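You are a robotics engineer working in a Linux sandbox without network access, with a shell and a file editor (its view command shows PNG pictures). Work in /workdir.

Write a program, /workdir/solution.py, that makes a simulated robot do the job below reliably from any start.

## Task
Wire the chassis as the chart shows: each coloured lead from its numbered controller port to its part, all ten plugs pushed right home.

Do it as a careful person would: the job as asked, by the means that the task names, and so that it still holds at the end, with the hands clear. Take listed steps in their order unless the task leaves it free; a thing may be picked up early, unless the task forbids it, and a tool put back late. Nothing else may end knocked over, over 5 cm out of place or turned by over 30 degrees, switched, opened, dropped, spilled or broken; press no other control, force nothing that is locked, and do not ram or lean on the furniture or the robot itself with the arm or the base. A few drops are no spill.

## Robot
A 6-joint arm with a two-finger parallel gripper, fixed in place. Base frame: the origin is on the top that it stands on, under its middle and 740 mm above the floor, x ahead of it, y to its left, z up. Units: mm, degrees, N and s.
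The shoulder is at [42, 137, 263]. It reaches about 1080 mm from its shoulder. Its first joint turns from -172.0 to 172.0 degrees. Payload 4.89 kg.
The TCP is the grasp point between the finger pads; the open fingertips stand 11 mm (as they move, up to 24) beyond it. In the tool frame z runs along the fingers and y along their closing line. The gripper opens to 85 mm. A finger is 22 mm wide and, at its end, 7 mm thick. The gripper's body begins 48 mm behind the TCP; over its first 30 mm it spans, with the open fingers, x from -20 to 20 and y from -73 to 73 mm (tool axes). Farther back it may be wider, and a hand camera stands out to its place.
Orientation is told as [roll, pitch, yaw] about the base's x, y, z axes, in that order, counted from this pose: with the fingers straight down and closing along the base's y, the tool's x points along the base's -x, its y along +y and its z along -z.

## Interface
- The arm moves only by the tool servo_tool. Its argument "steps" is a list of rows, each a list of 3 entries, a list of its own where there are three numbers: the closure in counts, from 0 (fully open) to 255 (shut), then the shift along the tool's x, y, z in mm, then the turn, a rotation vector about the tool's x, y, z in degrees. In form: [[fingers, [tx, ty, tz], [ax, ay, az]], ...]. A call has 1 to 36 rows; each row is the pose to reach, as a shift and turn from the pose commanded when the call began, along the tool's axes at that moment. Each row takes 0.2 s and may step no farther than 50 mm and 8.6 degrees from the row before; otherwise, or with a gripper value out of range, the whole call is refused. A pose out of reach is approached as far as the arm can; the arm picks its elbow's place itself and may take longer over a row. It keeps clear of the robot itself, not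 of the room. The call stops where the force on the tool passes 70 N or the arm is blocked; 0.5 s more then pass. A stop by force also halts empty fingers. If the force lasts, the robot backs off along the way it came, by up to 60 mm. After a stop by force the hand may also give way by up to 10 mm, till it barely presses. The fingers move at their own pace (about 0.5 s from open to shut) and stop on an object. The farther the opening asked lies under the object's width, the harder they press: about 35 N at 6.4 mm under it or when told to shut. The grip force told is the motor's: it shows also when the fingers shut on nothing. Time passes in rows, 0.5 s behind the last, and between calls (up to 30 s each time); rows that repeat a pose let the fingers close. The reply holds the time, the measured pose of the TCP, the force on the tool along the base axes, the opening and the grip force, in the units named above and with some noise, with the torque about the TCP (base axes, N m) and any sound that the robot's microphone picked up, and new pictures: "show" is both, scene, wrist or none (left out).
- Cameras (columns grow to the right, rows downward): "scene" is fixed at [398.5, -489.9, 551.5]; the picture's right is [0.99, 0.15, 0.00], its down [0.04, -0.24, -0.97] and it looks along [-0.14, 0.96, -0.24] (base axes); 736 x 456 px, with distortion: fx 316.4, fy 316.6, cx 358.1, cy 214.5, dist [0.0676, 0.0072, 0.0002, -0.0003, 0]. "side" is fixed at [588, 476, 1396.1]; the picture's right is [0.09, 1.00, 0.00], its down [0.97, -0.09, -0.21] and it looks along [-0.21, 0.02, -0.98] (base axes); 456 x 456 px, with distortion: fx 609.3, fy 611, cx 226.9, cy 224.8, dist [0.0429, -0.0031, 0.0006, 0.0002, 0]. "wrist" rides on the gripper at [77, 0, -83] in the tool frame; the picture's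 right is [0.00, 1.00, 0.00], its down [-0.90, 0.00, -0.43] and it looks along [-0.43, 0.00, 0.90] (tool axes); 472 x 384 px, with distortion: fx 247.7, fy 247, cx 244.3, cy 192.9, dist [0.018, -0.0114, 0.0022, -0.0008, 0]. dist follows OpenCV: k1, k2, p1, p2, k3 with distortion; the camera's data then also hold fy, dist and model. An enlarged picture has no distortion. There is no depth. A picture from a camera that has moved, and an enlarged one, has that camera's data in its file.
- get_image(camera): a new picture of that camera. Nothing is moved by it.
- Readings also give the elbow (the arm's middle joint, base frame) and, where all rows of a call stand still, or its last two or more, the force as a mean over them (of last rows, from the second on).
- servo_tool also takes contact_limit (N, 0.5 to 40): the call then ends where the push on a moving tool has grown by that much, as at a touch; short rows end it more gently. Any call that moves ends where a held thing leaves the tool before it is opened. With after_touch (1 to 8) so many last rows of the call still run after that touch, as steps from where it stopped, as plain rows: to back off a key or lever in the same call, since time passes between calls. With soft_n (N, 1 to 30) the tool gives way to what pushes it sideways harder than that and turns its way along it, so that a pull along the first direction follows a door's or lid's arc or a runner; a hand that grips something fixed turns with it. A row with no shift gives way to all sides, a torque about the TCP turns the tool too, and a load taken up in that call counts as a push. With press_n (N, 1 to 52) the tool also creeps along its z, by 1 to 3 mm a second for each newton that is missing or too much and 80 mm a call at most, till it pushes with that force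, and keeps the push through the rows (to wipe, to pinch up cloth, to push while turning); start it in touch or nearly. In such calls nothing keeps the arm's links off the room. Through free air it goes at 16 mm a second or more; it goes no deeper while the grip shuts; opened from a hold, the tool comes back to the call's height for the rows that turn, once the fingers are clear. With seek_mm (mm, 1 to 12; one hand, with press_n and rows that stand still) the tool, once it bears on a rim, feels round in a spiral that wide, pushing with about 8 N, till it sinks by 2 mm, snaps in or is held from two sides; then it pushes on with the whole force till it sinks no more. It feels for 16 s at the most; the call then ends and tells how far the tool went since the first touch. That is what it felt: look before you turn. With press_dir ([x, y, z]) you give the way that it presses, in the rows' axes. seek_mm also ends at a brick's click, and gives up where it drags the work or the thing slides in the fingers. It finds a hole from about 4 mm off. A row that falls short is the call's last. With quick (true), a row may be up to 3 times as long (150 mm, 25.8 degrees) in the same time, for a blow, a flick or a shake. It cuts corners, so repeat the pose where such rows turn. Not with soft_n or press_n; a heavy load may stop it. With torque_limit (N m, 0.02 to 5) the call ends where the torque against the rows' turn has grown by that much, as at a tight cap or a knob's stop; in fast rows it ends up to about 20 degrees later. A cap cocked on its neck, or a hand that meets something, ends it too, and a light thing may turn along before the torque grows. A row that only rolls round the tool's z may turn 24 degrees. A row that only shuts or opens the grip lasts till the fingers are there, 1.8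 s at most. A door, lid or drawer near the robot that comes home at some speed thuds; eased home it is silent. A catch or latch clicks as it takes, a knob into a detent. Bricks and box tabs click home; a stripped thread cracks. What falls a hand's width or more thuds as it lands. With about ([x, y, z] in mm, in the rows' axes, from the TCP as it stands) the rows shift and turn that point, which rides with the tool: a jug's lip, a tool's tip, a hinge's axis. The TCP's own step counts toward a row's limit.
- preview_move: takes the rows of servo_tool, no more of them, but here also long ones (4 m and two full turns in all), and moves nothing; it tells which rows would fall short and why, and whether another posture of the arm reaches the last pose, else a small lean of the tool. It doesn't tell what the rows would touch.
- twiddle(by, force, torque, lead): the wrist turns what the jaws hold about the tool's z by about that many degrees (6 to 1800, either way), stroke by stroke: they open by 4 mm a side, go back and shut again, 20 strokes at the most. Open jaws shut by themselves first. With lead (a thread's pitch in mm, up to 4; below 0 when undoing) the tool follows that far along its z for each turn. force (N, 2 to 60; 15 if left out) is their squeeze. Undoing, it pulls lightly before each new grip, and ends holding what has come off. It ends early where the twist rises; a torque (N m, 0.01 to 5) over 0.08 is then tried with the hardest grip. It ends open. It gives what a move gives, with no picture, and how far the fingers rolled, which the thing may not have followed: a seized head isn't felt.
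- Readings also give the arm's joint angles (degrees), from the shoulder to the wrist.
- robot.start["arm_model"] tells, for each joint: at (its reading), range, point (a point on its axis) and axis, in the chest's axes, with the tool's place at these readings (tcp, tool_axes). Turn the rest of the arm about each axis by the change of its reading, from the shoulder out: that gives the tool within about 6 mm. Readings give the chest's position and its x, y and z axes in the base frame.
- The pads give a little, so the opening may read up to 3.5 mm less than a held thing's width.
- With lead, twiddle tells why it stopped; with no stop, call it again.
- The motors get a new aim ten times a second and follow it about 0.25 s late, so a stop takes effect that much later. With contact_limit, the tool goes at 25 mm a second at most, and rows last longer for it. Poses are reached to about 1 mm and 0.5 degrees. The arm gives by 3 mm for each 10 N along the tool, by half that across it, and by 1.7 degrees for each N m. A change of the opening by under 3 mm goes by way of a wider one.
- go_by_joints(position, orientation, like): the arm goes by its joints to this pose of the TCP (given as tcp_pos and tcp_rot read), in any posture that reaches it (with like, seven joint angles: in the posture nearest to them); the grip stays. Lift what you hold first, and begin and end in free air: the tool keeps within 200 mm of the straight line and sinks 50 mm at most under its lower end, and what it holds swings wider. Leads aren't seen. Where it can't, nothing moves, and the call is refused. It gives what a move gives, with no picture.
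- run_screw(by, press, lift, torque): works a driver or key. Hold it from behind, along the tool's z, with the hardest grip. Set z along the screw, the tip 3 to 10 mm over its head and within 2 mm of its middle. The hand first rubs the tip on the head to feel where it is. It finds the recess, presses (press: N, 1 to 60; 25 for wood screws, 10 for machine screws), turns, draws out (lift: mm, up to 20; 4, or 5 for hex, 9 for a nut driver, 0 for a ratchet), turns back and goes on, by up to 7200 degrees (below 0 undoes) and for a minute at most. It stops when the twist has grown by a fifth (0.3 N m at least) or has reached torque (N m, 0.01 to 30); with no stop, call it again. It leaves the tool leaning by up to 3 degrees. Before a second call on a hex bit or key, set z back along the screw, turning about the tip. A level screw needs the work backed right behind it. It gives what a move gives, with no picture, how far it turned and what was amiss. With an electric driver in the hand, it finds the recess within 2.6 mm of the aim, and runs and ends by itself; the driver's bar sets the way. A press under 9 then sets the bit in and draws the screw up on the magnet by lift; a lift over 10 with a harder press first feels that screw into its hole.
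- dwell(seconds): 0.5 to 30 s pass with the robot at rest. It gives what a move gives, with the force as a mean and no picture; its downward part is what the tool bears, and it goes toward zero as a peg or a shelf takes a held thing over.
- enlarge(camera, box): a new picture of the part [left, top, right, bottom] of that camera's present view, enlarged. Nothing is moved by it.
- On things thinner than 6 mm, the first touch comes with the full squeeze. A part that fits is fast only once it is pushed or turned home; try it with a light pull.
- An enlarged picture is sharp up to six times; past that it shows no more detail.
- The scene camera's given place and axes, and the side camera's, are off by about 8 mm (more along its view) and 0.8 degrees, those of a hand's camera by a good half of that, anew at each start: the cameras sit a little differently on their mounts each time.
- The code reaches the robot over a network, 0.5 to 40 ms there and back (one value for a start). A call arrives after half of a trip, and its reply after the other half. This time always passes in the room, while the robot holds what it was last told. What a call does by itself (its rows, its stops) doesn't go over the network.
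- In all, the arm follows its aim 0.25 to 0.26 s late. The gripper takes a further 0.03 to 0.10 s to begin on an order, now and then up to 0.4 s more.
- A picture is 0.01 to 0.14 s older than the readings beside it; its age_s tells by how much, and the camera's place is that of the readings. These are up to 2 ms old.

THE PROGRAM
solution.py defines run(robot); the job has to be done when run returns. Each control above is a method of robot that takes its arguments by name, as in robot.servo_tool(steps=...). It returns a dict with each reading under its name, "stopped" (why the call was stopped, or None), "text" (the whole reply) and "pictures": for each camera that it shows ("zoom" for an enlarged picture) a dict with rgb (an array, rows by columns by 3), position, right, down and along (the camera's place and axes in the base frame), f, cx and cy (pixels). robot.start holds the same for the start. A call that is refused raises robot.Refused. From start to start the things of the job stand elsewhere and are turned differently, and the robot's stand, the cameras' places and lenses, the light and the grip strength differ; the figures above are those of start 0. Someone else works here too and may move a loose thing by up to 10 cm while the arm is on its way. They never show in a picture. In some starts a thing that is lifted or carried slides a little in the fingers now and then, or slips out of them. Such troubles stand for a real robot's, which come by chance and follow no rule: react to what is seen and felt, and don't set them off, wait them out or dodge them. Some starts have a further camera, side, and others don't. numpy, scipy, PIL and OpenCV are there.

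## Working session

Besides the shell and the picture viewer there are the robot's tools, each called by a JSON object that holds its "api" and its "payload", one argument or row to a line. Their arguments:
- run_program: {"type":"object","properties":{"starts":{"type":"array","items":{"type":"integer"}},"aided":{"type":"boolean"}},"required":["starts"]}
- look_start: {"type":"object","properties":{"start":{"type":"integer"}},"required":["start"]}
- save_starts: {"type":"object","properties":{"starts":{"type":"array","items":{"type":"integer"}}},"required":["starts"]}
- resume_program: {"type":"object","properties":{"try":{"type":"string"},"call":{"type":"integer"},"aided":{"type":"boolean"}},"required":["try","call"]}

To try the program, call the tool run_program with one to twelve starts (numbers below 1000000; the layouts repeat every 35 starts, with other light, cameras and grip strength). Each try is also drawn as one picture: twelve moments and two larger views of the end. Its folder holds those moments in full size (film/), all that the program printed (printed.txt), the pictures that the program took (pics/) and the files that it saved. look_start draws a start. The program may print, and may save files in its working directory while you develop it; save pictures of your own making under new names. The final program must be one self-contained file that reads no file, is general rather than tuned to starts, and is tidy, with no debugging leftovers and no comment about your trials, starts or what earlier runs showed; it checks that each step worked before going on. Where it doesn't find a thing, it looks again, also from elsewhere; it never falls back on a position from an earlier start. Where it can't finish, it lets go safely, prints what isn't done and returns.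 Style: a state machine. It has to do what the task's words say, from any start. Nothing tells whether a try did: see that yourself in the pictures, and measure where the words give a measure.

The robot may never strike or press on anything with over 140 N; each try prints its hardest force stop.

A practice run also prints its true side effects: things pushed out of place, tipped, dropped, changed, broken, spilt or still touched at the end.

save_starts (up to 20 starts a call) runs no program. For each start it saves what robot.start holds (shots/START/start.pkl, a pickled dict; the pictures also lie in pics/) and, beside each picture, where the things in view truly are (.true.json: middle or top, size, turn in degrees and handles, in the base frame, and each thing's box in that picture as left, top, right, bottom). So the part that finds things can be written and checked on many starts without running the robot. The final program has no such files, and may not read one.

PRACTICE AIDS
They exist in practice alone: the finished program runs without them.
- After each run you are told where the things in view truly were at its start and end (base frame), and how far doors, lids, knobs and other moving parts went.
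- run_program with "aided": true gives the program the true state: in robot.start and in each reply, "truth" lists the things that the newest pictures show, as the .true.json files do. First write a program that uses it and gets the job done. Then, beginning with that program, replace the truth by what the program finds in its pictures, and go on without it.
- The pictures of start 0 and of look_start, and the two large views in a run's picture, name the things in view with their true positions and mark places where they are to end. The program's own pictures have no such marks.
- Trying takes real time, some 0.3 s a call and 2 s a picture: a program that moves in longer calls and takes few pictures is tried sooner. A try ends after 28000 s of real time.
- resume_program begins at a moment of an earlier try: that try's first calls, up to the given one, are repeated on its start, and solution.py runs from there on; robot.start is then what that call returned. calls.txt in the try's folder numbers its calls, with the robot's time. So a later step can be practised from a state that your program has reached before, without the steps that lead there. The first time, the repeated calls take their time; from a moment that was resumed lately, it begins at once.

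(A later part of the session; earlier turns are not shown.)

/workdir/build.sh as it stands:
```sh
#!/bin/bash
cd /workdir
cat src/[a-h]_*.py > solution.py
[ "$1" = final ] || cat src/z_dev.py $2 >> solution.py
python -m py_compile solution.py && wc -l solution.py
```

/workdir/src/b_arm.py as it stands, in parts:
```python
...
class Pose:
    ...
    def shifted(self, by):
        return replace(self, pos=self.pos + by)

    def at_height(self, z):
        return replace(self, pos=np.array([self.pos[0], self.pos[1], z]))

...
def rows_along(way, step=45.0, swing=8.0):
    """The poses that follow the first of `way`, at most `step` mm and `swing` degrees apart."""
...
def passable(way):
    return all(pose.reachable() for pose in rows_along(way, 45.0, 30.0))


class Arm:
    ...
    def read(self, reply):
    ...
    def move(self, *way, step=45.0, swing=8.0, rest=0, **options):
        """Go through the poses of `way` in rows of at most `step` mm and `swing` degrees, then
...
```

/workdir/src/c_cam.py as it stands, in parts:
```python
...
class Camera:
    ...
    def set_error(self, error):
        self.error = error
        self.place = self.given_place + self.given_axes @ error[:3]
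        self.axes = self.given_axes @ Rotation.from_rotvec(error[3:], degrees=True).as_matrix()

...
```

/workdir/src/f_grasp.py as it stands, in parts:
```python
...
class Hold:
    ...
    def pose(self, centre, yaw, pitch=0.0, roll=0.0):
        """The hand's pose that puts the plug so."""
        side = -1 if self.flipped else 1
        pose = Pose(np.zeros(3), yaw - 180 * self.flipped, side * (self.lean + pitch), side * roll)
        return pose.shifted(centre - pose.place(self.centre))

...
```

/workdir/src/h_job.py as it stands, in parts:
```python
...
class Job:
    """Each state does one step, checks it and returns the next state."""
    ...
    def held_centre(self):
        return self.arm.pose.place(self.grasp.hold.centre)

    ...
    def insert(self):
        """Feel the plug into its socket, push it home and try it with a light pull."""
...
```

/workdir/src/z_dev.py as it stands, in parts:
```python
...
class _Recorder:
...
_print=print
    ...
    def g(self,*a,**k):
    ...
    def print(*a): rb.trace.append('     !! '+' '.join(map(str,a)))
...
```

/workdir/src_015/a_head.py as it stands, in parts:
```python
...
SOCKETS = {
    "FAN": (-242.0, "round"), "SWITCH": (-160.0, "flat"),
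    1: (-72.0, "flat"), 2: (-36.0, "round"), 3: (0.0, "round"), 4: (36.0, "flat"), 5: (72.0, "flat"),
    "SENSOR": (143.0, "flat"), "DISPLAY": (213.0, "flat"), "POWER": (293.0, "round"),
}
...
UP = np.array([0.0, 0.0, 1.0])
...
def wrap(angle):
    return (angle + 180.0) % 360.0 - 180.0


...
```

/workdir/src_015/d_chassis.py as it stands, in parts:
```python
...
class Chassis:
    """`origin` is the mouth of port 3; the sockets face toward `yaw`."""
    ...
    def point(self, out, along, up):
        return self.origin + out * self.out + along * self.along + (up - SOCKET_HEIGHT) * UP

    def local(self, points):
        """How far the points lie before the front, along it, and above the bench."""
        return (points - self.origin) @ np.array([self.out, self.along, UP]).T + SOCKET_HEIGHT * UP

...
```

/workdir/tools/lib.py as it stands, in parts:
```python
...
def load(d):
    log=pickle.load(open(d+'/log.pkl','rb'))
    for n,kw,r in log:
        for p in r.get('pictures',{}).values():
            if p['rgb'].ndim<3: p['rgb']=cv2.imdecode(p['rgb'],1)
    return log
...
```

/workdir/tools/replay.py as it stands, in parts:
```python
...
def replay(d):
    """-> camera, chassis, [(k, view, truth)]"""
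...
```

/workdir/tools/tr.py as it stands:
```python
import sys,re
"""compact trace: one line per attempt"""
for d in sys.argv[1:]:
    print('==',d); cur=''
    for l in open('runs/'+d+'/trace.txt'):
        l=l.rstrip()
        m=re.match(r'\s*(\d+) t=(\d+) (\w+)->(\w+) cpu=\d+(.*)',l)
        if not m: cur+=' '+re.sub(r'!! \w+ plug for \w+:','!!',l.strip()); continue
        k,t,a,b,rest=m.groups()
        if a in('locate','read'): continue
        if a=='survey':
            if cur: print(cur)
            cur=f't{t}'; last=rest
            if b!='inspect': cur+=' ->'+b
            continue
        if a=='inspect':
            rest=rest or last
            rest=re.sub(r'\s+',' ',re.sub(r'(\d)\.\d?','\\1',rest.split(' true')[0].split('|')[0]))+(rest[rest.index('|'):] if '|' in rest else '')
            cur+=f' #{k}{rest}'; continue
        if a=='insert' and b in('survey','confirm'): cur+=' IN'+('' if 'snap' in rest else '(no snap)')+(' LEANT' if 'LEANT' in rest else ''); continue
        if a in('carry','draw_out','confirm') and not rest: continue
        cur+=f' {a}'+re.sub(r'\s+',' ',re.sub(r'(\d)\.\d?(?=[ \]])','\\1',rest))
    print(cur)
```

```bash
cd /workdir && cat tools/feas.py tools/insp.py tools/ed.py tools/replay.py; python tools/tr.py 017_start53 | cut -c1-260
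```

```text
exec(open('/workdir/tools/replay.py').read())
exec(open('/workdir/src/h_job.py').read())
import json,time
cam,ch,V,log=replay('runs/012_start1')
W={'yellow':('SWITCH',1),'black':('FAN',2),'red':(3,'POWER'),'white':(4,'SENSOR'),'blue':(5,'DISPLAY')}
empty=Clutter(np.zeros((0,3)),np.zeros(0,bool),np.zeros((0,3)))
for d in sorted(glob.glob('/workdir/shots/*'),key=lambda d:int(d.split('/')[-1])):
    P={}
    for f in glob.glob(d+'/pics/*.true.json'):
        J=json.load(open(f)); J=J if isinstance(J,list) else J.get('things',J)
        for t in J:
            if t['name'].endswith('plug'): P[(t['name'],tuple(t['centre']))]=t
    L=sorted(true_plugs(list(P.values())),key=lambda p:p[1][1]); out=[]
    for i,(c,pt,phi,_) in enumerate(L):
        if 200<pt[1]<800 and pt[0]>258: continue
        s=W[c][sum(q[0]==c for q in L[:i])]
        sides=[[cam.pose_to_see(pt,pt+turn(y,0,0)@pl,y) for pl in CLOSE_VIEWS] for y in (0,-25,-50,-75,-100,25,50)]
        n=max(sum(p.reachable() for p in ps) for ps in sides)
        g=plan_grasp(Plug(c,pt,phi),[phi],empty,ch,set(),s,None,Counter())
        if n<3 or g is None or not g.free or g.way[-1].roll or g.escape.any(): out.append(f"{c}{pt[:2].round()} y{phi:.0f} n{n} "+('NONE' if g is None else f"{g.manner[0]} f{int(g.hold.flipped)} r{g.way[-1].roll:.0f} free{int(g.free)} e{np.linalg.norm(g.escape):.0f}"))
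    if out: print(d.split('/')[-1],'; '.join(out))
exec(open('/workdir/tools/replay.py').read())
import re
PAL={'yellow':(255,230,0),'red':(255,0,0),'blue':(0,80,255),'black':(200,0,200),'white':(255,255,255)}
WIR={};PAR={}
for port,colour,part in [(1,"yellow","SWITCH"),(2,"black","FAN"),(3,"red","POWER"),(4,"white","SENSOR"),(5,"blue","DISPLAY")]: WIR.update({port:colour,part:colour}); PAR.update({port:part,part:port})
def steps(d):
    """[(k0,k1,socket,rough,filled,line)] for each inspect state"""
    L=[l for l in open(d+'/trace.txt') if re.match(r'\s*\d+ t=',l)]; out=[]; filled=set(); txt=open(d+'/trace.txt').read().split('\n')
    for a,b,c in zip(L,L[1:],L[2:]):
        if 'survey->inspect' in a:
            m=re.search(r'cpu=\d+ (\w+) (\w+) \[(.*?)\] y(-?\d+)',a); s=m[1]; s=int(s) if s.isdigit() else s
            out.append((int(b.split()[0]),int(c.split()[0]),s,Plug(m[2],np.array(m[3].split(),float),float(m[4])),set(filled),b))
        if 'insert->survey' in a or 'insert->confirm' in a: filled.add(s)
    return out
def sights_of(ch,V,log,k0,k1,filled):
    hid=[seated(ch,n,WIR[n]) for n in filled]
    return [Sight(v,85,ch,hid) for k,v,t in V if k0<=k<k1]
def draw(SS,ch,p,cl,tag,classes=False,g=None):
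    items=[]
    for S in SS:
        im=S.view.rgb.copy()
        if classes:
            im=np.zeros_like(im)
            for c in LEADS: im=np.maximum(im,(S.shares[c][...,None]*PAL[c]).astype(np.uint8))
        im[~S.known]=im[~S.known]//2+40
        if p is not None:
            for pc in p.pieces(): cv2.polylines(im,[cv2.convexHull(np.round(S.view.project(pc)*16).astype(np.int32))],True,(0,255,255),1,8,4)
        items.append((tag,im))
    while len(items)<3: items.append((tag,np.zeros((384,472,3),np.uint8)))
    top=np.zeros((384,472,3),np.uint8)
    if p is not None:
        f=lambda q:np.round(np.c_[236-(q[:,1]-p.centre[1])*2.1,192-(q[:,0]-p.centre[0])*2.1]).astype(np.int32)
        for u in f(cl.lumps): cv2.circle(top,tuple(u),1,(120,120,120),-1)
        o=np.argsort(cl.strands[:,2])
        for u,z in zip(f(cl.strands[o]),cl.strands[o,2]): cv2.circle(top,tuple(u),1,(0,200,0) if z<4.5 else (0,200,255) if z<11 else (255,255,0) if z<25 else (255,60,60),-1)
        for pc in p.pieces(): cv2.polylines(top,[cv2.convexHull(f(pc))],True,(255,255,255),1)
        if g:
            for pose,col in ((g.way[0],(255,0,255)),(g.way[-1],(150,150,255))):
                for b in finger_boxes(g.opening)[1::3]: cv2.polylines(top,[cv2.convexHull(f(pose.place(corners(b))))],True,col,1)
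            u=f(np.array([p.centre,p.centre+g.escape])); cv2.arrowedLine(top,tuple(u[0]),tuple(u[1]),(0,255,0) if g.free else (255,0,0),2)
    return items+[(tag,top)]
if __name__=='__main__':
    items=[]; cache={}
    FULL=len(sys.argv)<6
    for a in sys.argv[1:]:
        d,k=a.rstrip('c').split(':'); d='runs/'+d
        if d not in cache: cache={d:replay(d)}
        cam,ch,V,log=cache[d]
        k0,k1,s,rough,filled,line=[x for x in steps(d) if x[0]==int(k)][0]
        SS=sights_of(ch,V,log,k0,k1,filled); p=measure_plug(SS,ch,rough) if len(SS)>1 else None; cl=g=None
        if p is not None:
            import time; t0=time.process_time(); cl=find_clutter(SS,ch,p); t1=time.process_time()
            g=plan_grasp(p,[wrap(p.yaw)],cl,ch,filled,s,ch.socket(PAR[s]) if PAR[s] in filled else None,Counter()) or plan_pull(p,cl,ch,filled)
            print(a,p.colour,p.centre.round(),round(p.yaw),round(p.pitch),round(p.roll),g and (g.manner,g.free,g.escape.round(),round(g.opening)),f'{t1-t0:.1f} {time.process_time()-t1:.1f}s')
        it=draw(SS,ch,p,cl,a,a.endswith('c'),g); items+=it if FULL else [it[1],it[3]]
    sheet(items,4 if len(items)<=16 else 6,scale=.8 if len(items)<=16 else .6)
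def sub(path, old, new, count=1):
    s=open(path).read(); assert s.count(old)>=1,(path,old); assert count!=1 or s.count(old)==1,(path,old,s.count(old)); open(path,'w').write(s.replace(old,new))
A,B,C,D,P,F,G,K,J=['/workdir/src/'+n for n in('a_head.py','b_arm.py','c_cam.py','d_chassis.py','e_plugs.py','f_cables.py','f_grasp.py','g_chart.py','h_job.py')]
import sys; sys.path.insert(0,'/workdir/tools')
from lib import *
import os
SRC='/workdir/src/'
for f in sorted(os.listdir(SRC)):
    if f[1]=='_' and f[0]<'x': exec(compile(open(SRC+f).read(),SRC+f,'exec'))
class Fake:
    pass
def replay(d):
    """-> camera, chassis, [(k, view, truth)]"""
    log=load(d); rb=Fake(); rb.start=log[0][2]; arm=Arm(rb); cam=Camera(rb,arm); V=[]
    for k,(n,kw,r) in enumerate(log):
        if n in('get_image','enlarge'):
            V.append((k,View(cam,arm.pose,list(r['pictures'].values())[-1]),r.get('truth')))
        elif 'joint angles' in r: arm.read(r)
    ch=guess_chassis(V[0][1]); H=[]
    for k,v,t in V[:6]:
        H.append((v,find_holes(v)))
        if len(H)>1:
            for w in (14,4):
                S=[(v,match_holes(v,h,ch,w)) for v,h in H]; ch,e=fit_chassis(cam,ch,S)
    return cam,ch,V,log
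def true_plugs(truth):
    out=[]
    for t in truth or []:
        if t['name'].endswith('plug'):
            c=t['name'].split()[0]; phi=wrap(t['yaw']-90)
            out.append((c,np.array(t['centre'])+(0 if c in('red','black') else 1.5)*heading(phi),phi,t['tilt']))
    return out
== 017_start53
t31 #23 3 red [262 362 7] y-23 p0 r-0| flip=0 roll=0 (15, 1.8, 0, 0) open=21 free=1 esc=0 take w=14.0 IN g3=0.4
t86 #54 SWITCH yellow [360 569 7] y6 p0 r0| flip=0 roll=0 (15, 1.8, 0, 0) open=24 free=1 esc=0 take w=17.4 IN gSWITCH=0.2
t161 #86 5 blue [329 770 7] y35 p-0 r0| flip=0 roll=0 (15, 1.8, 0, 0) open=24 free=1 esc=0 take w=17.2 IN g5=0.2
t220 #116 DISPLAY blue [313 775 7] y-63 p0 r-0| flip=0 roll=0 (15, 1.8, 0, 0) open=24 free=1 esc=0 take w=17.3 IN gDISPLAY=0.4
t274 #147 POWER red [326 509 7] y-20 p0 r0| flip=0 roll=0 (15, 1.8, 12, 0) open=21 free=1 esc=24 take w=14.1 IN gPOWER=0.2
t366 #193 1 yellow [320 558 10] y-77 p-9 r-10| flip=0 roll=0 (15, 4.8, 0, 0) open=26 free=1 esc=12 take w=17.1 IN g1=0.0
t460 #245 SENSOR white [262 231 7] y6 p0 r0| flip=0 roll=0 (15, 1.8, 0, 0) open=24 free=1 esc=0 take w=17.2 IN gSENSOR=0.2
t582 #299 4 white [368 466 7] y88 p0 r-0| flip=1 roll=0 (15, 1.8, -12, 0) open=24 free=1 esc=0 !! the fingers met something take w=29 [308 7: F [367 466 39]]
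t649 #337 4 white [368 466 7] y88 p0 r0| flip=1 roll=0 (15, 4.8, -12, 0) open=24 free=1 esc=0 take w=17.0 IN g4=0.2
t710 #368 FAN black [328 477 7] y105 p-0 r-0| flip=1 roll=0 (15, 1.8, -12, 0) open=21 free=1 esc=0 !! the fingers met something take w=26 [378 8: F [327 476 40]]
t774 !! not there at a close look #407 FAN black [328 479 7] y105 p0 r0
t821 !! not there at a close look #439 FAN black [328 478 7] y104 p0 r0
t871 !! not there at a close look #471 2 black [346 493 7] y63 p0 r0
t918 !! not there at a close look #503 2 black [343 491 7] y-128 p0 r0
t966 !! not there at a close look #535 2 black [344 491 7] y61 p0 r0
t1015 #567 2 black [328 477 7] y105 p0 r0| flip=1 roll=0 (15, 1.8, -12, 0) open=21 free=1 esc=0 !! the fingers met something take w=26 [575 7: F [330 477 39]]
t1080 #604 2 black [328 477 7] y104 p-0 r0| flip=0 roll=0 ('by cable',) open=14 free=0 esc=75 take w=3 [614 4: F [302 559 24]] !! it caught on something draw_out [617 7: F [345 560 26]]
t1154 !! not there at a close look #647 FAN black [341 475 7] y99 p0 r0
t1205 #679 FAN black [341 474 7] y99 p-0 r1| flip=0 roll=0 ('by cable',) open=14 free=0 esc=59 take w=3.0
t1279 #721 FAN black [341 475 7] y89 p0 r5| flip=1 roll=0 (8, 1.8, 0, 0) open=22 free=1 esc=0 take w=14.1 IN gFAN=-0.4
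t1381 ->check gFAN=-0.6 gSWITCH=0.0 g1=0.2 g2=None g3=0.8 g4=1.6 g5=0.0 gSENSOR=0.2 gDISPLAY=0.6 gPOWER=0.2 check !! it is not right home reseat take w=16.9 IN(no snap) g4=-0.4
t1511 ->check gFAN=-0.4 gSWITCH=0.0 g1=0.0 g2=None g3=0.6 g4=0.2 g5=0.0 gSENSOR=0.0 gDISPLAY=0.4 gPOWER=0.2 check
t1601 ->check gFAN=-0.4 gSWITCH=0.2 g1=0.2 g2=None g3=0.8 g4=-0.2 g5=0.0 gSENSOR=0.0 gDISPLAY=0.4 gPOWER=0.4 check
t1692 ->check gFAN=-0.6 gSWITCH=0.0 g1=0.0 g2=None g3=0.4 g4=-0.2 g5=0.4 gSENSOR=0.0 gDISPLAY=0.2 gPOWER=0.2 check
t1784 ->check gFAN=-0.8 gSWITCH=0.2 g1=0.0 g2=None g3=0.6 g4=-0.2 g5=0.4 gSENSOR=0.0 gDISPLAY=0.6 gPOWER=0.2 check
t1878 ->check gFAN=-0.8 gSWITCH=0.2 g1=0.2 g2=None g3=0.6 g4=0.0 g5=-0.2 gSENSOR=0.0 gDISPLAY=0.2 gPOWER=0.4 check
t1969 ->check gFAN=-0.6 gSWITCH=0.0 g1=0.2 g2=None g3=0.6 g4=-0.2 g5=0.2 gSENSOR=0.2 gDISPLAY=0.4 gPOWER=0.4 check
t2061 ->check gFAN=-0.4 gSWITCH=0.0 g1=0.0 g2=None g3=0.6 g4=0.0 g5=0.2 gSENSOR=0.2 gDISPLAY=0.4 gPOWER=0.4 check finish !! Not done: the plugs of 2
```

View /workdir/runs/017_start53/film.png

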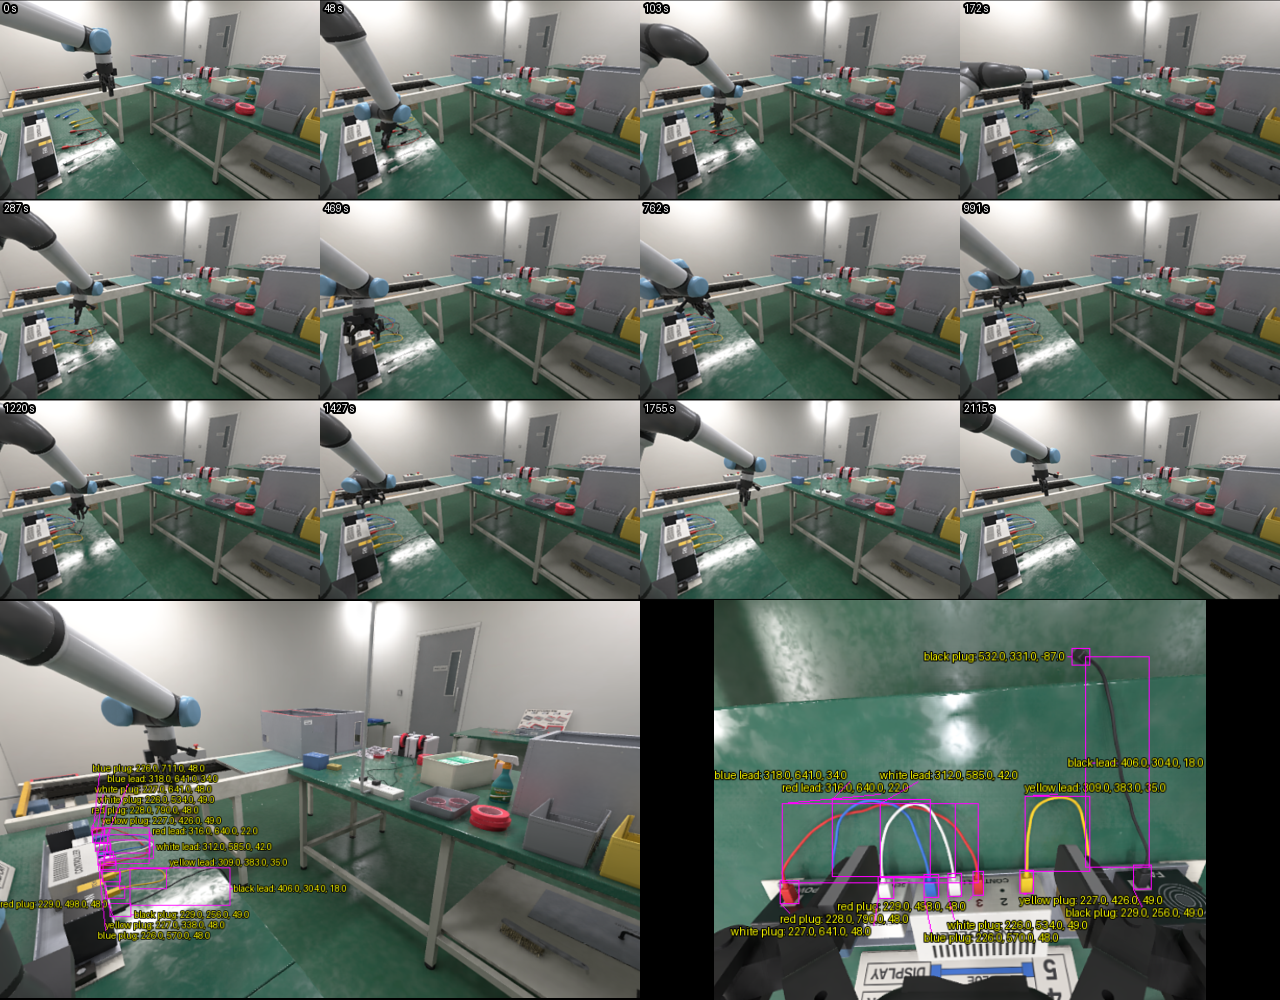

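```bash
cd /workdir && python tools/insp.py 017_start53:368 017_start53:407 017_start53:471 017_start53:721 && ls runs/017_start53/pics | wc -l
```

```text
017_start53:368 black [329. 478.   7.] 105 0 0 ((15, 1.8, -12, 0), True, array([0., 0., 0.]), 21) 1.1 3.5s
017_start53:721 black [342. 475.   8.] 89 0 5 ((8, 1.8, 0, 0), True, array([0., 0., 0.]), 22) 0.7 3.3s
928
```

View /workdir/view/m.png

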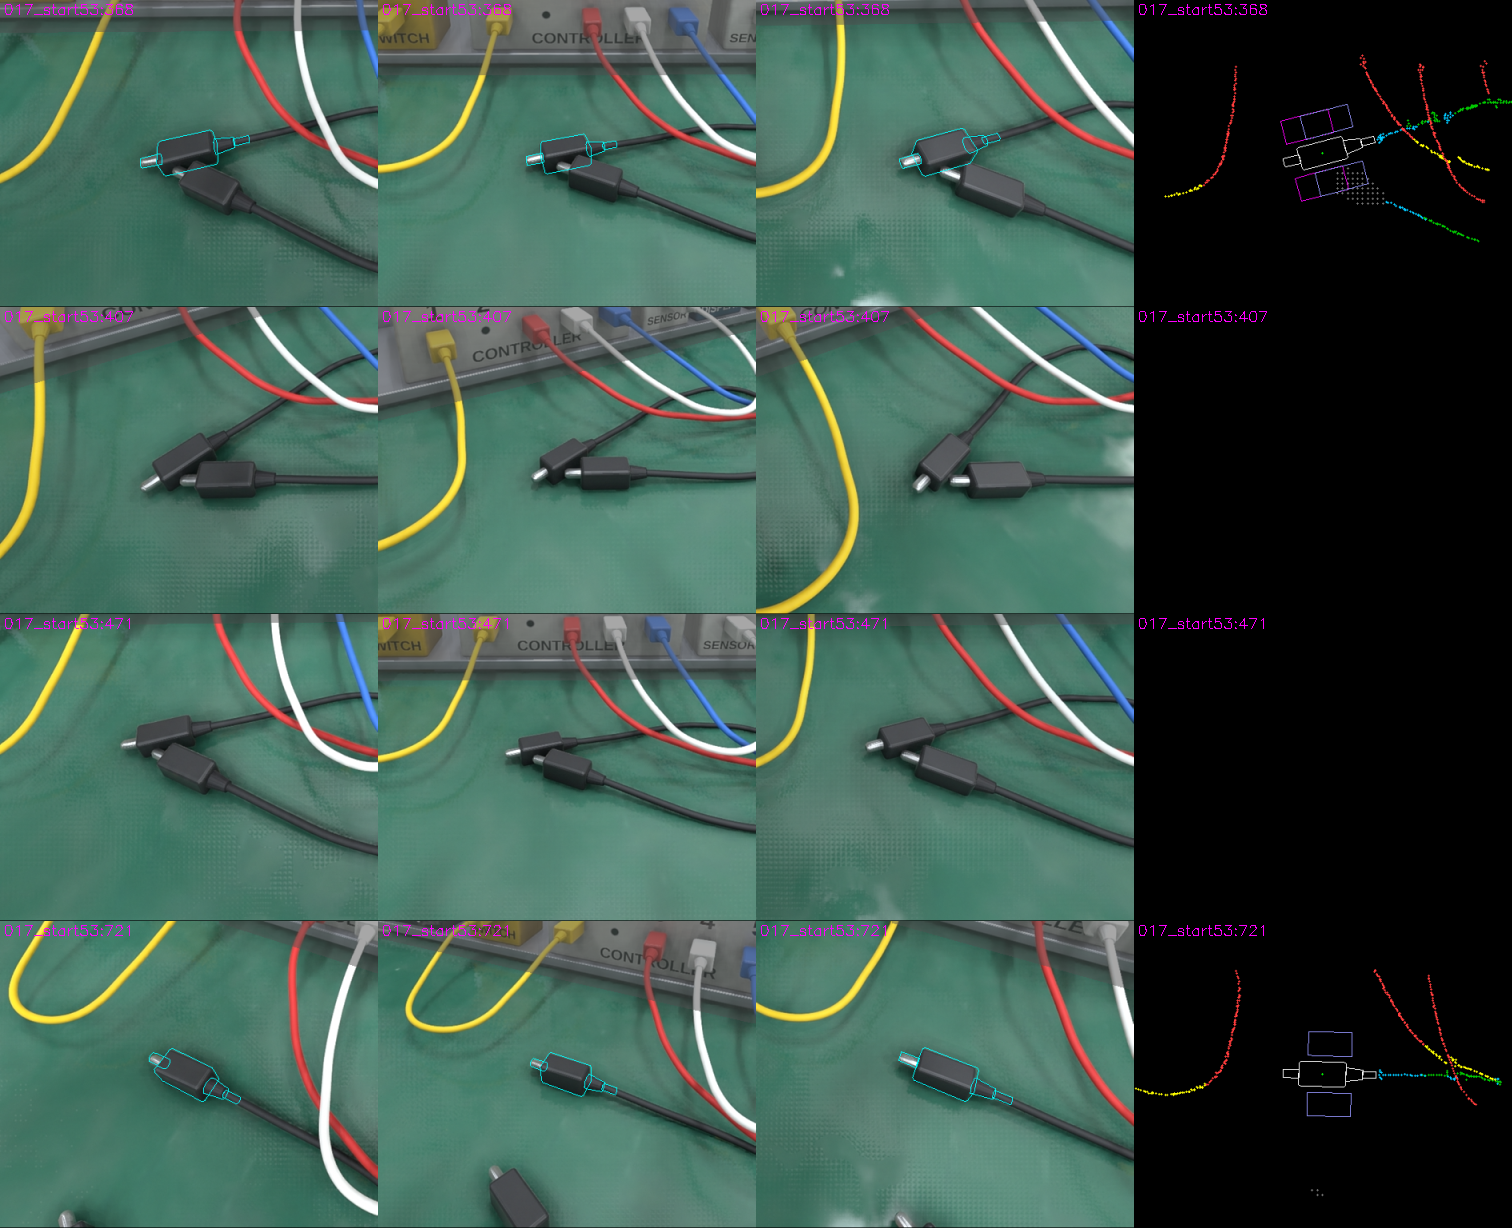

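```bash
cd /workdir && cat > tools/where.py <<'E'
import sys; sys.path.insert(0,'/workdir/tools')
from lib import *
import numpy as np
d,name=sys.argv[1:3]
log=load('runs/'+d); last=None
lo,hi=(int(sys.argv[3]),int(sys.argv[4])) if len(sys.argv)>3 else (0,10**9)
seen=[]
for k,(n,kw,r) in enumerate(log):
    if not lo<=k<=hi: continue
    T=[t for t in r.get('truth',[]) if t['name']==name+' plug']
    for t in T:
        c=np.array(t['centre'])
        if all(np.linalg.norm(c-s)>6 for s in seen[-3:]):
            seen.append(c); print(k,n,f"t={r.get('time')}",c,round(t['yaw']-90),t['tilt'])
E
python tools/where.py 017_start53 black; sed -n '/ 721 /,/ 800 /p' runs/017_start53/trace.txt | head -12 | cut -c1-250; cat tools/lib.py | head -40
```

```text
0 start t=0.0 [349. 342.   7.] -5 89
0 start t=0.0 [355. 452.   7.] -4 90
36 servo_tool t=59.7 [329. 369.   7.] 22 90
41 servo_tool t=67.4 [318. 379.   7.] 19 90
160 servo_tool t=296.9 [354. 458.   7.] 16 90
161 servo_tool t=314.3 [349. 485.   7.] 74 90
161 servo_tool t=314.3 [330. 477.   7.] -257 90
347 servo_tool t=668.4 [349. 493.   7.] 67 90
617 servo_tool t=1103.4 [364. 492.   7.] 59 90
617 servo_tool t=1103.4 [341. 476.   7.] 75 90
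692 servo_tool t=1230.1 [422. 491.   8.] 60 88
734 servo_tool t=1317.4 [ 526.  339. -102.] -231 6
734 servo_tool t=1317.4 [244. 257.  47.] 0 90
738 servo_tool t=1321.1 [530. 335. -96.] -230 9
738 servo_tool t=1321.1 [238. 257.  48.] 0 90
739 servo_tool t=1324.7 [532. 331. -87.] -223 11
739 servo_tool t=1324.7 [228. 256.  49.] 0 88
 721 t=1286 inspect->take cpu=5 FAN black [341.9 475.    7.8] y89 p0 r5 true [342.0, 475.0, 7.0] 90 90 | flip=1 roll=0 (8, 1.8, 0, 0) open=22 free=1 esc=0
 727 t=1302 take->draw_out cpu=0 w=14.1
 734 t=1302 draw_out->carry cpu=0
 734 t=1320 carry->insert cpu=0
 738 t=1331 insert->confirm cpu=0 [738 5: F  [244.3 256.8  68.5]] [739 3: it sank and bears again, or is held from two si snap [233.9 256.4  69.5]] [740 7: F  [233.7 256.4  69.7]] [741 2: F  [233.7 256.4  69.7]]
     gFAN=-0.4
 744 t=1335 confirm->survey cpu=0
 746 t=1381 survey->check cpu=2 FAN black [341.9 475.    7.8] y89 p0 r5
     gFAN=-0.6
     gSWITCH=0.0
     g1=0.2
     g2=None
import pickle,cv2,numpy as np,sys,glob,os
np.set_printoptions(precision=2, suppress=True, linewidth=170)
def load(d):
    log=pickle.load(open(d+'/log.pkl','rb'))
    for n,kw,r in log:
        for p in r.get('pictures',{}).values():
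            if p['rgb'].ndim<3: p['rgb']=cv2.imdecode(p['rgb'],1)
    return log
def pics(log): return [(k,list(r['pictures'].values())[-1]) for k,(n,kw,r) in enumerate(log) if n in('get_image','enlarge')]
def sheet(items,cols,out='view/m.png',scale=1,flip=True):
    ims=[]
    for tag,im in items:
        t=np.zeros((384,472,3),np.uint8)
        if im.ndim==2: im=np.dstack([im]*3)
        if im.shape[0]>384 or im.shape[1]>472:
            s=min(384/im.shape[0],472/im.shape[1]); im=cv2.resize(im,None,fx=s,fy=s,interpolation=cv2.INTER_AREA)[:384,:472]
        if flip: im=im[::-1,::-1]
        t[:im.shape[0],:im.shape[1]]=im
        if scale!=1: t=cv2.resize(t,None,fx=scale,fy=scale,interpolation=cv2.INTER_AREA)
        cv2.putText(t,str(tag),(3,14),0,.5,(255,0,255),1); ims.append(t)
    while len(ims)%cols: ims.append(ims[0]*0)
    cv2.imwrite(out,np.vstack([np.hstack(ims[k:k+cols]) for k in range(0,len(ims),cols)])[...,::-1])
```

```bash
cd /workdir && tools/t 017_start38 017_start42 017_start44 017_start45 017_start47 017_start49 017_start50 017_start51 017_start54 017_start55 | cut -c1-210
```

```text
017_start38: FAN 3 SWITCH 
  t217 #115 1 yellow [414 436 19] y-156 p21 r71| esc=12 !! the fingers shut to 0.0 mm take w=20.3
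  1 POWER 2 SENSOR 4 5 DISPLAY 
  t672 ->check check finish !! All ten plugs are home.
017_start42: 
  t31 #25 FAN black [327 397 7 ] y-4 p-0 r0| take w=14.0 IN gFAN=-2.2
  SWITCH 3 2 POWER 1 SENSOR 4 5 DISPLAY 
  t635 ->check check !! it is not right home reseat take w=14.1 IN(no snap)
  t691 ->check check finish !! All ten plugs are home.
017_start44: FAN 2 SWITCH POWER 5 DISPLAY 
  t401 #208 3 red [315 418 11] y79 p-11 r-54| flip=1 (15, 4.8, 0, 0) esc=12 !! the fingers shut to 19.3 mm take w=24.4
  3 1 SENSOR 4 
  t668 ->check check finish !! All ten plugs are home.
017_start45: SWITCH 3 POWER SENSOR 4 FAN 1 2 5 DISPLAY 
  t631 ->check check finish !! All ten plugs are home.
017_start47: 5 DISPLAY POWER 
  t223 #112 SWITCH yellow [360 572 7 ] y-28 p-0 r0| (15, 1.8, 36, 0) esc=72 !! the fingers shut to 3.3 mm take w=20.0
  t266 #139 SWITCH yellow [333 585 7 ] y-31 p-0 r-1| (15, 1.8, 50, 0) esc=54 !! the fingers shut to 2.9 mm take w=20.2
  SWITCH 
  t380 #194 1 yellow [328 580 12] y-81 p-10 r-56| (8, 1.8, -12, 0) esc=38 !! the fingers shut to 21.9 mm take w=27.2
  1 SENSOR 
  t542 #279 3 red [322 462 13] y70 p1 r100| flip=1 (15, 1.8, -12, 0) esc=12 take w=14.0 !! it did not go home insert [299 5: F [245 497 66]] [301 7: F [245 496 72]] put_down [305 9: F [342 497 33]]
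  4 FAN 2 3 
  t833 ->check check finish !! All ten plugs are home.
017_start49: FAN 3 2 SWITCH 
  t267 #145 1 yellow [421 422 8] y-100 p0 r90| !! the fingers shut to 20.9 mm take w=26.1
  t300 !! not there at a close look #166 1 yellow [416 422 6] y-103 p0 r0
  1 5 DISPLAY POWER SENSOR 4 
  t656 ->check check finish !! All ten plugs are home.
017_start50: SWITCH 5 DISPLAY 3 POWER 
  t353 #178 SENSOR white [263 316 6] y-1 p0 r-1| (25, 1.8, 50, 0) esc=38 take w=17.1 !! its lead caught on something carry [193 14: F [303 290 232]] put_down
  SENSOR 
  t488 !! not there at a close look #238 4 white [407 497 6] y102 p0 r0
  t504 #250 4 white [415 476 26] y54 p-69 r9| flip=1 esc=12 !! the way to it is blocked take w=25 [256 16: the arm was blocked (forearm on something outs [377 421 130]] LEANT
  t529 #263 4 white [416 475 28] y-130 p64 r-16| (-8, 1.8, 0, 0) free=0 esc=38 !! the way to it is blocked take w=26 [269 19: the arm was blocked (forearm on something outs [371 420 137]] LEANT
  FAN 
  t616 #309 1 yellow [292 314 8] y37 p0 r92| flip=1 take w=18 [320 4: F [298 320 29]] !! its lead caught on something carry [323 9: F [287 364 95]] put_down [325 3: F [313 353 96]] [326 14: F [313 353 33]]
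  t664 #335 1 yellow [297 352 10] y-8 p0 r-50| (15, 4.8, 0, 0) take w=17.4 !! it did not go home insert [351 3: F [252 425 70 ]] [352 3: it sank and bears again, or is held from two si [241 426 77]] [353 9: F [
  1 2 4 
  t868 ->check gSWITCH=2.2 check !! it is not right home reseat take w=16.9 IN(no snap)
  t920 ->check check !! it is not right home reseat take w=13.9 IN(no snap)
  t979 ->check check finish !! All ten plugs are home.
017_start51: 2 3 FAN SWITCH 
  t264 #140 1 yellow [405 471 30] y-163 p2 r88| esc=24 !! the fingers shut to 0.0 mm take w=19.8
  1 POWER SENSOR 4 5 DISPLAY 
  t645 ->check check finish !! All ten plugs are home.
017_start54: FAN 3 2 SWITCH 1 5 DISPLAY 
  t462 #240 POWER red [243 495 7] y32 p1 r-0| ('by cable',) free=0 esc=75 take w=3.1
  POWER SENSOR 4 
  t687 ->check check finish !! All ten plugs are home.
017_start55: FAN SWITCH POWER 5 
  t288 #148 DISPLAY blue [309 773 7] y-61 p0 r-0| (-8, 1.8, 0, 28) free=0 esc=38 take w=17.4
  3 1 
  t436 #235 2 black [300 526 21] y-65 p-5 r46| (8, 1.8, -12, 0) esc=24 !! the fingers shut to 19.7 mm take w=25.0
  t468 #258 2 black [301 526 22] y-67 p-3 r-40| (15, 1.8, -12, 0) esc=24 !! the fingers shut to 19.7 mm take w=25.0
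  t500 #281 2 black [300 526 21] y-66 p-4 r51| (15, 4.8, -12, 0) esc=24 !! the fingers shut to 20.2 mm take w=25.7
  SENSOR DISPLAY 
  t657 #362 2 black [300 526 21] y-68 p-2 r51| (15, 1.8, -24, 0) esc=24 !! the fingers shut to 19.6 mm take w=25.2
  4 
  t743 #414 2 black [301 527 22] y-68 p-3 r-36| ('by cable',) free=0 esc=75 take w=2.9
  2 
  t819 ->check check finish !! All ten plugs are home.
```

```bash
cd /workdir && python - <<'E'
exec(open('/workdir/tools/replay.py').read())
log=load('runs/017_start50')
for k in (255,256,269):
    print(k,log[k][2]['text'][:900]); print()
E
```

```text
255 1.99 times; it has an f, cx and cy of its own

256 time: 519.5
tcp_pos: [377.2, 421.9, 130.5]
tcp_rot: [0.1, -54.4, 53.7]
force: [0.0, -0.2, -0.5]
torque: [0.0, -0.02, 0.03]
grip_width: 25.2
grasp_force: 0.0
joint angles: [28.7, 41.1, 0.0, 144.6, 237.3, 69.8, -15.2]
elbow: [301.3, 141.3, 584.2]
joints allow a turn about the tool's z of: [190.0, -160.0]
the forearm leant on something, up to 144 N
chest position: [0.0, -0.0, 263.2]
chest axes: [[1.0, 0.0, 0.0], [0.0, 1.0, 0.0], [0.0, 0.0, 1.0]]
hardest press of base, trunk or arm so far: 140 N
stops so far: 1
stopped in row 16: the arm was blocked (forearm on something outside); the commanded pose is now the measured one

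269 time: 544.0
tcp_pos: [371.2, 420.9, 137.6]
tcp_rot: [0.7, -55.4, 49.4]
force: [-0.6, 0.7, 0.4]
torque: [-0.01, 0.0, 0.02]
grip_width: 26.4
grasp_force: 0.0
joint angles: [31.2, 41.0, 0.0, 145.1, 240.1, 74.4, -10.6]
elbow: [295.4, 149.8, 580.7]
joints allow a turn about the tool's z of: [180.0, -160.0]
the forearm leant on something, up to 274 N
chest position: [0.0, -0.0, 263.2]
chest axes: [[1.0, 0.0, 0.0], [0.0, 1.0, 0.0], [0.0, 0.0, 1.0]]
hardest press of base, trunk or arm so far: 140 N
stops so far: 2
stopped in row 19: the arm was blocked (forearm on something outside); the commanded pose is now the measured one
```

View /workdir/start0/pics/000_side.png

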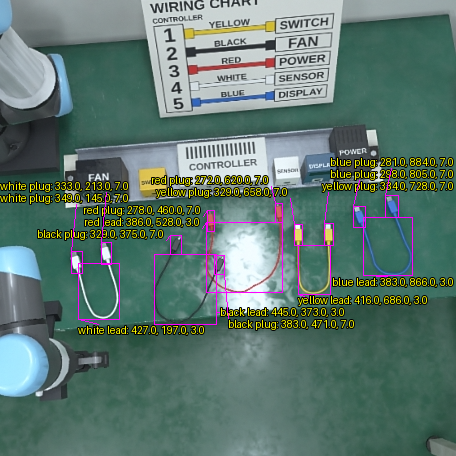

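```bash
cd /workdir && cat > tools/wristmap.py <<'E'
exec(open('/workdir/tools/replay.py').read())
import pickle
log=pickle.load(open('runs/017_start50/log.pkl','rb'))
M=log[0][2]['arm_model']
print({k:(v if k!='joints' else '') for k,v in M.items()} if isinstance(M,dict) else type(M))
J=M['joints'] if isinstance(M,dict) and 'joints' in M else M
print(J)
E
python tools/wristmap.py
```

```text
{'at': [91.34, -2.53, 0.0, 100.43, 97.97, 90.07, 91.33], 'range': [[-170.0, 170.0], [-95.0, 112.0], [0.0, 0.0], [2.0, 164.0], [-66.0, 273.0], [-170.0, 170.0], [-175.0, 175.0]], 'point': [[60.0, 0.0, 0.0], [-78.0, -3.2, 0.0], [-78.0, -3.2, 0.0], [53.4, -18.9, 424.6], [44.3, 369.2, 370.7], [-82.6, 366.3, 370.7], [-84.9, 466.4, 270.8]], 'axis': [[0.0, 0.0, 1.0], [-0.9997, -0.0235, 0.0], [0.0, 0.0, 0.0], [-0.9997, -0.0235, 0.0], [0.9997, 0.0235, 0.0], [0.0235, -0.9997, -0.0011], [0.0013, 0.0011, -1.0]], 'slides': [False, False, False, False, False, False, False], 'tcp': [-84.7, 466.5, 128.8], 'tool_axes': [[-1.0, -0.0003, -0.0013], [-0.0003, 1.0, 0.0011], [0.0013, 0.0011, -1.0]]}
{'at': [91.34, -2.53, 0.0, 100.43, 97.97, 90.07, 91.33], 'range': [[-170.0, 170.0], [-95.0, 112.0], [0.0, 0.0], [2.0, 164.0], [-66.0, 273.0], [-170.0, 170.0], [-175.0, 175.0]], 'point': [[60.0, 0.0, 0.0], [-78.0, -3.2, 0.0], [-78.0, -3.2, 0.0], [53.4, -18.9, 424.6], [44.3, 369.2, 370.7], [-82.6, 366.3, 370.7], [-84.9, 466.4, 270.8]], 'axis': [[0.0, 0.0, 1.0], [-0.9997, -0.0235, 0.0], [0.0, 0.0, 0.0], [-0.9997, -0.0235, 0.0], [0.9997, 0.0235, 0.0], [0.0235, -0.9997, -0.0011], [0.0013, 0.0011, -1.0]], 'slides': [False, False, False, False, False, False, False], 'tcp': [-84.7, 466.5, 128.8], 'tool_axes': [[-1.0, -0.0003, -0.0013], [-0.0003, 1.0, 0.0011], [0.0013, 0.0011, -1.0]]}
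```

```bash
cd /workdir && cat > tools/wristmap.py <<'E'
exec(open('/workdir/tools/replay.py').read())
import pickle
def fk(M,q):
    P=np.array(M['point']+[M['tcp']],float); Ax=np.array(M['axis'],float)
    for i in range(7):
        if not Ax[i].any(): continue
        R=Rotation.from_rotvec(Ax[i]/np.linalg.norm(Ax[i])*(q[i]-M['at'][i]),degrees=True).as_matrix()
        P[i+1:]=(P[i+1:]-P[i])@R.T+P[i]; Ax[i+1:]=Ax[i+1:]@R.T
    return P+[0,0,263.2]
rows=[]
for d in sorted(glob.glob('runs/01[2-9]*')+glob.glob('runs/02*')):
    log=pickle.load(open(d+'/log.pkl','rb')); M=log[0][2]['arm_model']
    for k,(n,kw,r) in enumerate(log):
        if 'joint angles' in r:
            P=fk(M,r['joint angles']); rows.append((min(P[4,2],P[5,2]),d[5:],k,P[4].round(),P[5].round(),P[6].round(),P[7].round(),np.round(r['tcp_pos']),'LEANT' if 'leant' in r['text'] else ''))
rows.sort(key=lambda r:r[0]); last=None; n=0
for r in rows:
    key=(r[1],r[2]//15)
    if key!=last and n<16: print(*r[1:]); n+=1
    last=key
E
python tools/wristmap.py
```

```text
012_start17 477 [381. 137. 164.] [334. 255. 164.] [400. 372. 119.] [363. 484.  40.] [362. 484.  40.] 
017_start38 127 [295. 224. 177.] [209. 318. 178.] [323. 397. 154.] [400. 431.  39.] [400. 430.  39.] 
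017_start50 256 [268. 122. 194.] [207. 233. 194.] [309. 329. 214.] [377. 422. 131.] [377. 422. 130.] LEANT
012_start17 898 [376. 171. 197.] [317. 284. 197.] [410. 380. 149.] [424. 454.  29.] [424. 454.  29.] 
012_start17 900 [351. 185. 200.] [285. 293. 200.] [373. 394. 153.] [386. 468.  33.] [386. 468.  33.] 
012_start17 896 [375. 169. 201.] [316. 283. 201.] [410. 378. 154.] [425. 452.  34.] [424. 452.  33.] 
012_start13 436 [298. 288. 210.] [202. 370. 210.] [284. 474. 161.] [317. 524.  32.] [318. 524.  32.] 
012_start13 434 [298. 286. 213.] [202. 369. 213.] [284. 473. 164.] [316. 524.  35.] [315. 524.  35.] 
017_start38 147 [368. 181. 213.] [306. 292. 213.] [404. 377. 157.] [428. 431.  28.] [428. 431.  27.] 
017_start38 150 [374. 194. 214.] [310. 303. 214.] [407. 389. 157.] [431. 442.  27.] [431. 442.  28.] 
017_start38 149 [375. 194. 214.] [310. 304. 214.] [408. 389. 157.] [432. 443.  28.] [431. 442.  28.] 
013_start17 171 [310. 147. 214.] [248. 258. 214.] [331. 355. 153.] [329. 426.  30.] [329. 426.  30.] 
012_start1 117 [322. 260. 216.] [235. 352. 216.] [308. 460. 162.] [317. 522.  34.] [318. 522.  34.] 
013_start17 167 [261.  95. 216.] [210. 211. 216.] [298. 300. 150.] [296. 372.  27.] [296. 371.  27.] 
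017_start49 189 [360. 152. 217.] [305. 267. 217.] [400. 351. 156.] [414. 413.  29.] [414. 413.  28.] 
012_start1 115 [331. 194. 217.] [259. 299. 217.] [344. 396. 159.] [354. 457.  31.] [354. 457.  31.] 
```

```bash
cd /workdir && sed -n 1,45p src/d_chassis.py; python tools/tr.py 017_start46 | cut -c1-200 | head -12; sed -n '140,146p' runs/017_start46/calls.txt | cut -c1-150; head -3 runs/017_start46/calls.txt | cut -c1-150
```

```text
# ------------------------------------------------------------------ the chassis

@dataclass(frozen=True)
class Chassis:
    """`origin` is the mouth of port 3; the sockets face toward `yaw`."""
    origin: np.ndarray
    yaw: float

    @property
    def out(self):
        return heading(self.yaw)

    @property
    def along(self):
        return heading(self.yaw + 90)

    @property
    def bench(self):
        return self.origin[2] - SOCKET_HEIGHT

    def point(self, out, along, up):
        return self.origin + out * self.out + along * self.along + (up - SOCKET_HEIGHT) * UP

    def local(self, points):
        """How far the points lie before the front, along it, and above the bench."""
        return (points - self.origin) @ np.array([self.out, self.along, UP]).T + SOCKET_HEIGHT * UP

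    def socket(self, name):
        return self.origin + SOCKETS[name][0] * self.along

    def bulk(self):
        return [np.array([self.point(*corner) for corner in corners(box)]) for box in CHASSIS_BULK]


def find_holes(view):
    """Solid dark spots on a light ground, as (pixel, area in pixels)."""
    light = view.rgb.max(axis=2).astype(np.float32)
    size = 2 * int(view.focal[0] / 20) + 1
    ground = cv2.GaussianBlur(cv2.morphologyEx(light, cv2.MORPH_CLOSE, np.ones((size, size))), (0, 0), 1.0)
    shade = light / np.maximum(ground, 1.0)
    count, labels, boxes, _ = cv2.connectedComponentsWithStats(((shade < 0.6) & (ground > 70)).astype(np.uint8))
    holes = []
    for label in range(1, count):
        left, top, wide, high, area = boxes[label]
        inside = min(left, top) > 2 and left + wide < light.shape[1] - 2 and top + high < light.shape[0] - 2
== 017_start46
t29 #23 FAN black [248 249 7] y-5 p0 r-11| flip=0 roll=0 (15, 1.8, 0, 0) open=23 free=1 esc=0 take w=14.1 IN gFAN=-1.2
t100 #55 3 red [293 417 6] y-21 p0 r0| flip=0 roll=0 (15, 1.8, 0, 0) open=21 free=1 esc=0 take w=14.2 IN g3=0.6
t151 #86 2 black [262 358 6] y-6 p0 r-1| flip=0 roll=0 (15, 1.8, 0, 0) open=21 free=1 esc=0 take w=14.0 IN g2=-0.4
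t204 #114 SWITCH yellow [301 640 6] y23 p1 r-0| flip=0 roll=0 (15, 1.8, 0, 0) open=24 free=1 esc=0 take w=16.8 IN gSWITCH=0.2
t277 #145 1 yellow [408 421 10] y-91 p1 r110| flip=0 roll=0 (15, 1.8, 0, 0) open=25 free=1 esc=0 take w=14.2 tip_over
t318 #165 1 yellow [359 423 11 ] y-28 p-12 r90| flip=0 roll=0 (35, 1.8, 0, 0) open=21 free=1 esc=24 take w=14.1 tip_over
t360 #189 1 yellow [322 435 11 ] y-23 p-13 r90| flip=0 roll=0 (15, 1.8, 0, -28) open=18 free=1 esc=38 !! the fingers met something take w=22 [203 2: F [325 435 41]]
t390 #212 POWER red [352 567 7 ] y-14 p1 r1| flip=0 roll=0 (15, 1.8, 0, 0) open=21 free=1 esc=0 take w=14.0 IN gPOWER=0.8
t447 #241 SENSOR white [291 177 6] y-27 p0 r-0| flip=0 roll=0 (15, 1.8, 0, 0) open=24 free=1 esc=0 take w=17.4 IN gSENSOR=1.0
t514 #271 4 white [409 463 6] y104 p0 r0| flip=1 roll=0 (15, 1.8, 0, 0) open=24 free=1 esc=0 take w=17.2 IN g4=0.6
t573 #302 5 blue [369 785 6] y15 p-0 r-0| flip=0 roll=0 (15, 1.8, 0, 0) open=24 free=1 esc=0 take w=17.1 IN g5=0.4
140 272.2 s get_image
141 274.6 s servo_tool
142 274.6 s get_image
143 277.2 s servo_tool
144 277.2 s get_image
145 279.7 s servo_tool
146 279.7 s enlarge
1 4.0 s servo_tool
2 7.3 s servo_tool
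3 7.3 s get_image
```

```bash
cd /workdir && cp -r src src_017 && cat > tools/res.py <<'E'
"""python tools/res.py RUN CALL  -> /tmp/res.py: a dev snippet that restores the job's state at a survey's beginning"""
exec(open('/workdir/tools/replay.py').read())
import re
d,call='runs/'+sys.argv[1],int(sys.argv[2])
cam,ch,V,log=replay(d); seats={}; k=0
for l in open(d+'/trace.txt'):
    m=re.match(r'\s*(\d+) t=',l)
    if m:
        if int(m[1])>call: break
    m=re.match(r'\s+g(\w+)=(\S+)',l)
    if m:
        n=int(m[1]) if m[1].isdigit() else m[1]
        if m[2]=='None': seats.pop(n,None)
        else: seats[n]=float(m[2])
open('/tmp/res.py','w').write(f'''
_run0=run
def run(robot):
    p=robot.get_image(camera="wrist")["pictures"]; r=robot.dwell(seconds=0.5); r["pictures"]=p
    try: robot.start=r
    except Exception: robot.start.update(r)
    _run0(robot)
def _loc(self):
    self.camera.set_error(np.array({cam.error.tolist()})); self.chassis=Chassis(np.array({ch.origin.tolist()}),{float(ch.yaw)})
    for port,colour,part in [(1,"yellow","SWITCH"),(2,"black","FAN"),(3,"red","POWER"),(4,"white","SENSOR"),(5,"blue","DISPLAY")]:
        self.wiring.update({{port:colour,part:colour}}); self.partners.update({{port:part,part:port}})
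    self.seats={seats!r}; self.filled=set(self.seats); self.fast=set(self.seats)
    return self.survey
Job.locate=_loc
''')
print(seats)
E
grep -n 'survey->' runs/017_start46/trace.txt | head -6 | cut -c1-100; python tools/res.py 017_start46 107
cat > /tmp/exp.py <<'E'
def _state(self,tag):
    T=[t for t in self.arm.reply.get('truth',[]) if t['name']=='yellow plug']
    h=self.held_centre(); T.sort(key=lambda t:-np.linalg.norm(t['centre']-h))
    t=T[0]; _print(tag,'held',self.chassis.local(h).round(),'free',self.chassis.local(np.array(t['centre'])).round(),round(wrap(t['yaw']-90)),t['tilt'],t.get('size'))
def _carry(self):
    arm,ch,hold=self.arm,self.chassis,self.grasp.hold; rb=arm.robot
    goal=SOCKETS[self.socket][0]; H=280
    arm.move(arm.pose.shifted((H-ch.local(self.held_centre())[2])*UP),step=15.0)
    rb.get_image(camera='scene')
    P=lambda o,a,u,y=0:hold.pose(ch.point(o,goal+a,u),ch.yaw+y)
    V={'old':[P(135,70,H),P(51,0,76)],
       'y25':[P(165,150,H,25),P(95,70,205,25),P(60,15,110,10),P(51,0,76)],
       'y0':[P(150,188,H),P(80,80,205),P(55,15,110),P(51,0,76)]}
    for n,way in V.items():
        _print(n,passable([arm.pose]+way))
        arm.move(arm.pose.at_height(way[0].pos[2]),way[0],step=15.0,swing=6.0,rest=5); _state(self,'top')
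        for p in rows_along(way,40,90):
            arm.move(p,step=15.0,swing=6.0); _state(self,'')
        rb.get_image(camera='scene')
        arm.move(*way[::-1],step=15.0,swing=6.0)
    return None
Job.carry=_carry
E
cat /tmp/res.py /tmp/exp.py > /tmp/x.py; ./build.sh x /tmp/x.py
```

```text
3:  17 t=29 survey->inspect cpu=3 FAN black [245.8 247.9   6.9] y-0 p0 r0
11:  48 t=100 survey->inspect cpu=2 3 red [293.8 417.2   6.9] y-20 p0 r0
19:  80 t=151 survey->inspect cpu=2 2 black [253.9 360.1   6.9] y-9 p0 r0
27: 108 t=204 survey->inspect cpu=2 SWITCH yellow [300.9 640.2   6.9] y21 p0 r0
35: 139 t=277 survey->inspect cpu=1 1 yellow [407.  424.8   6.9] y-88 p0 r0
40: 159 t=318 survey->inspect cpu=2 1 yellow [356.7 421.1   6.9] y-36 p0 r0
{'FAN': -1.2, 3: 0.6, 2: -0.4}
1637 solution.py
```

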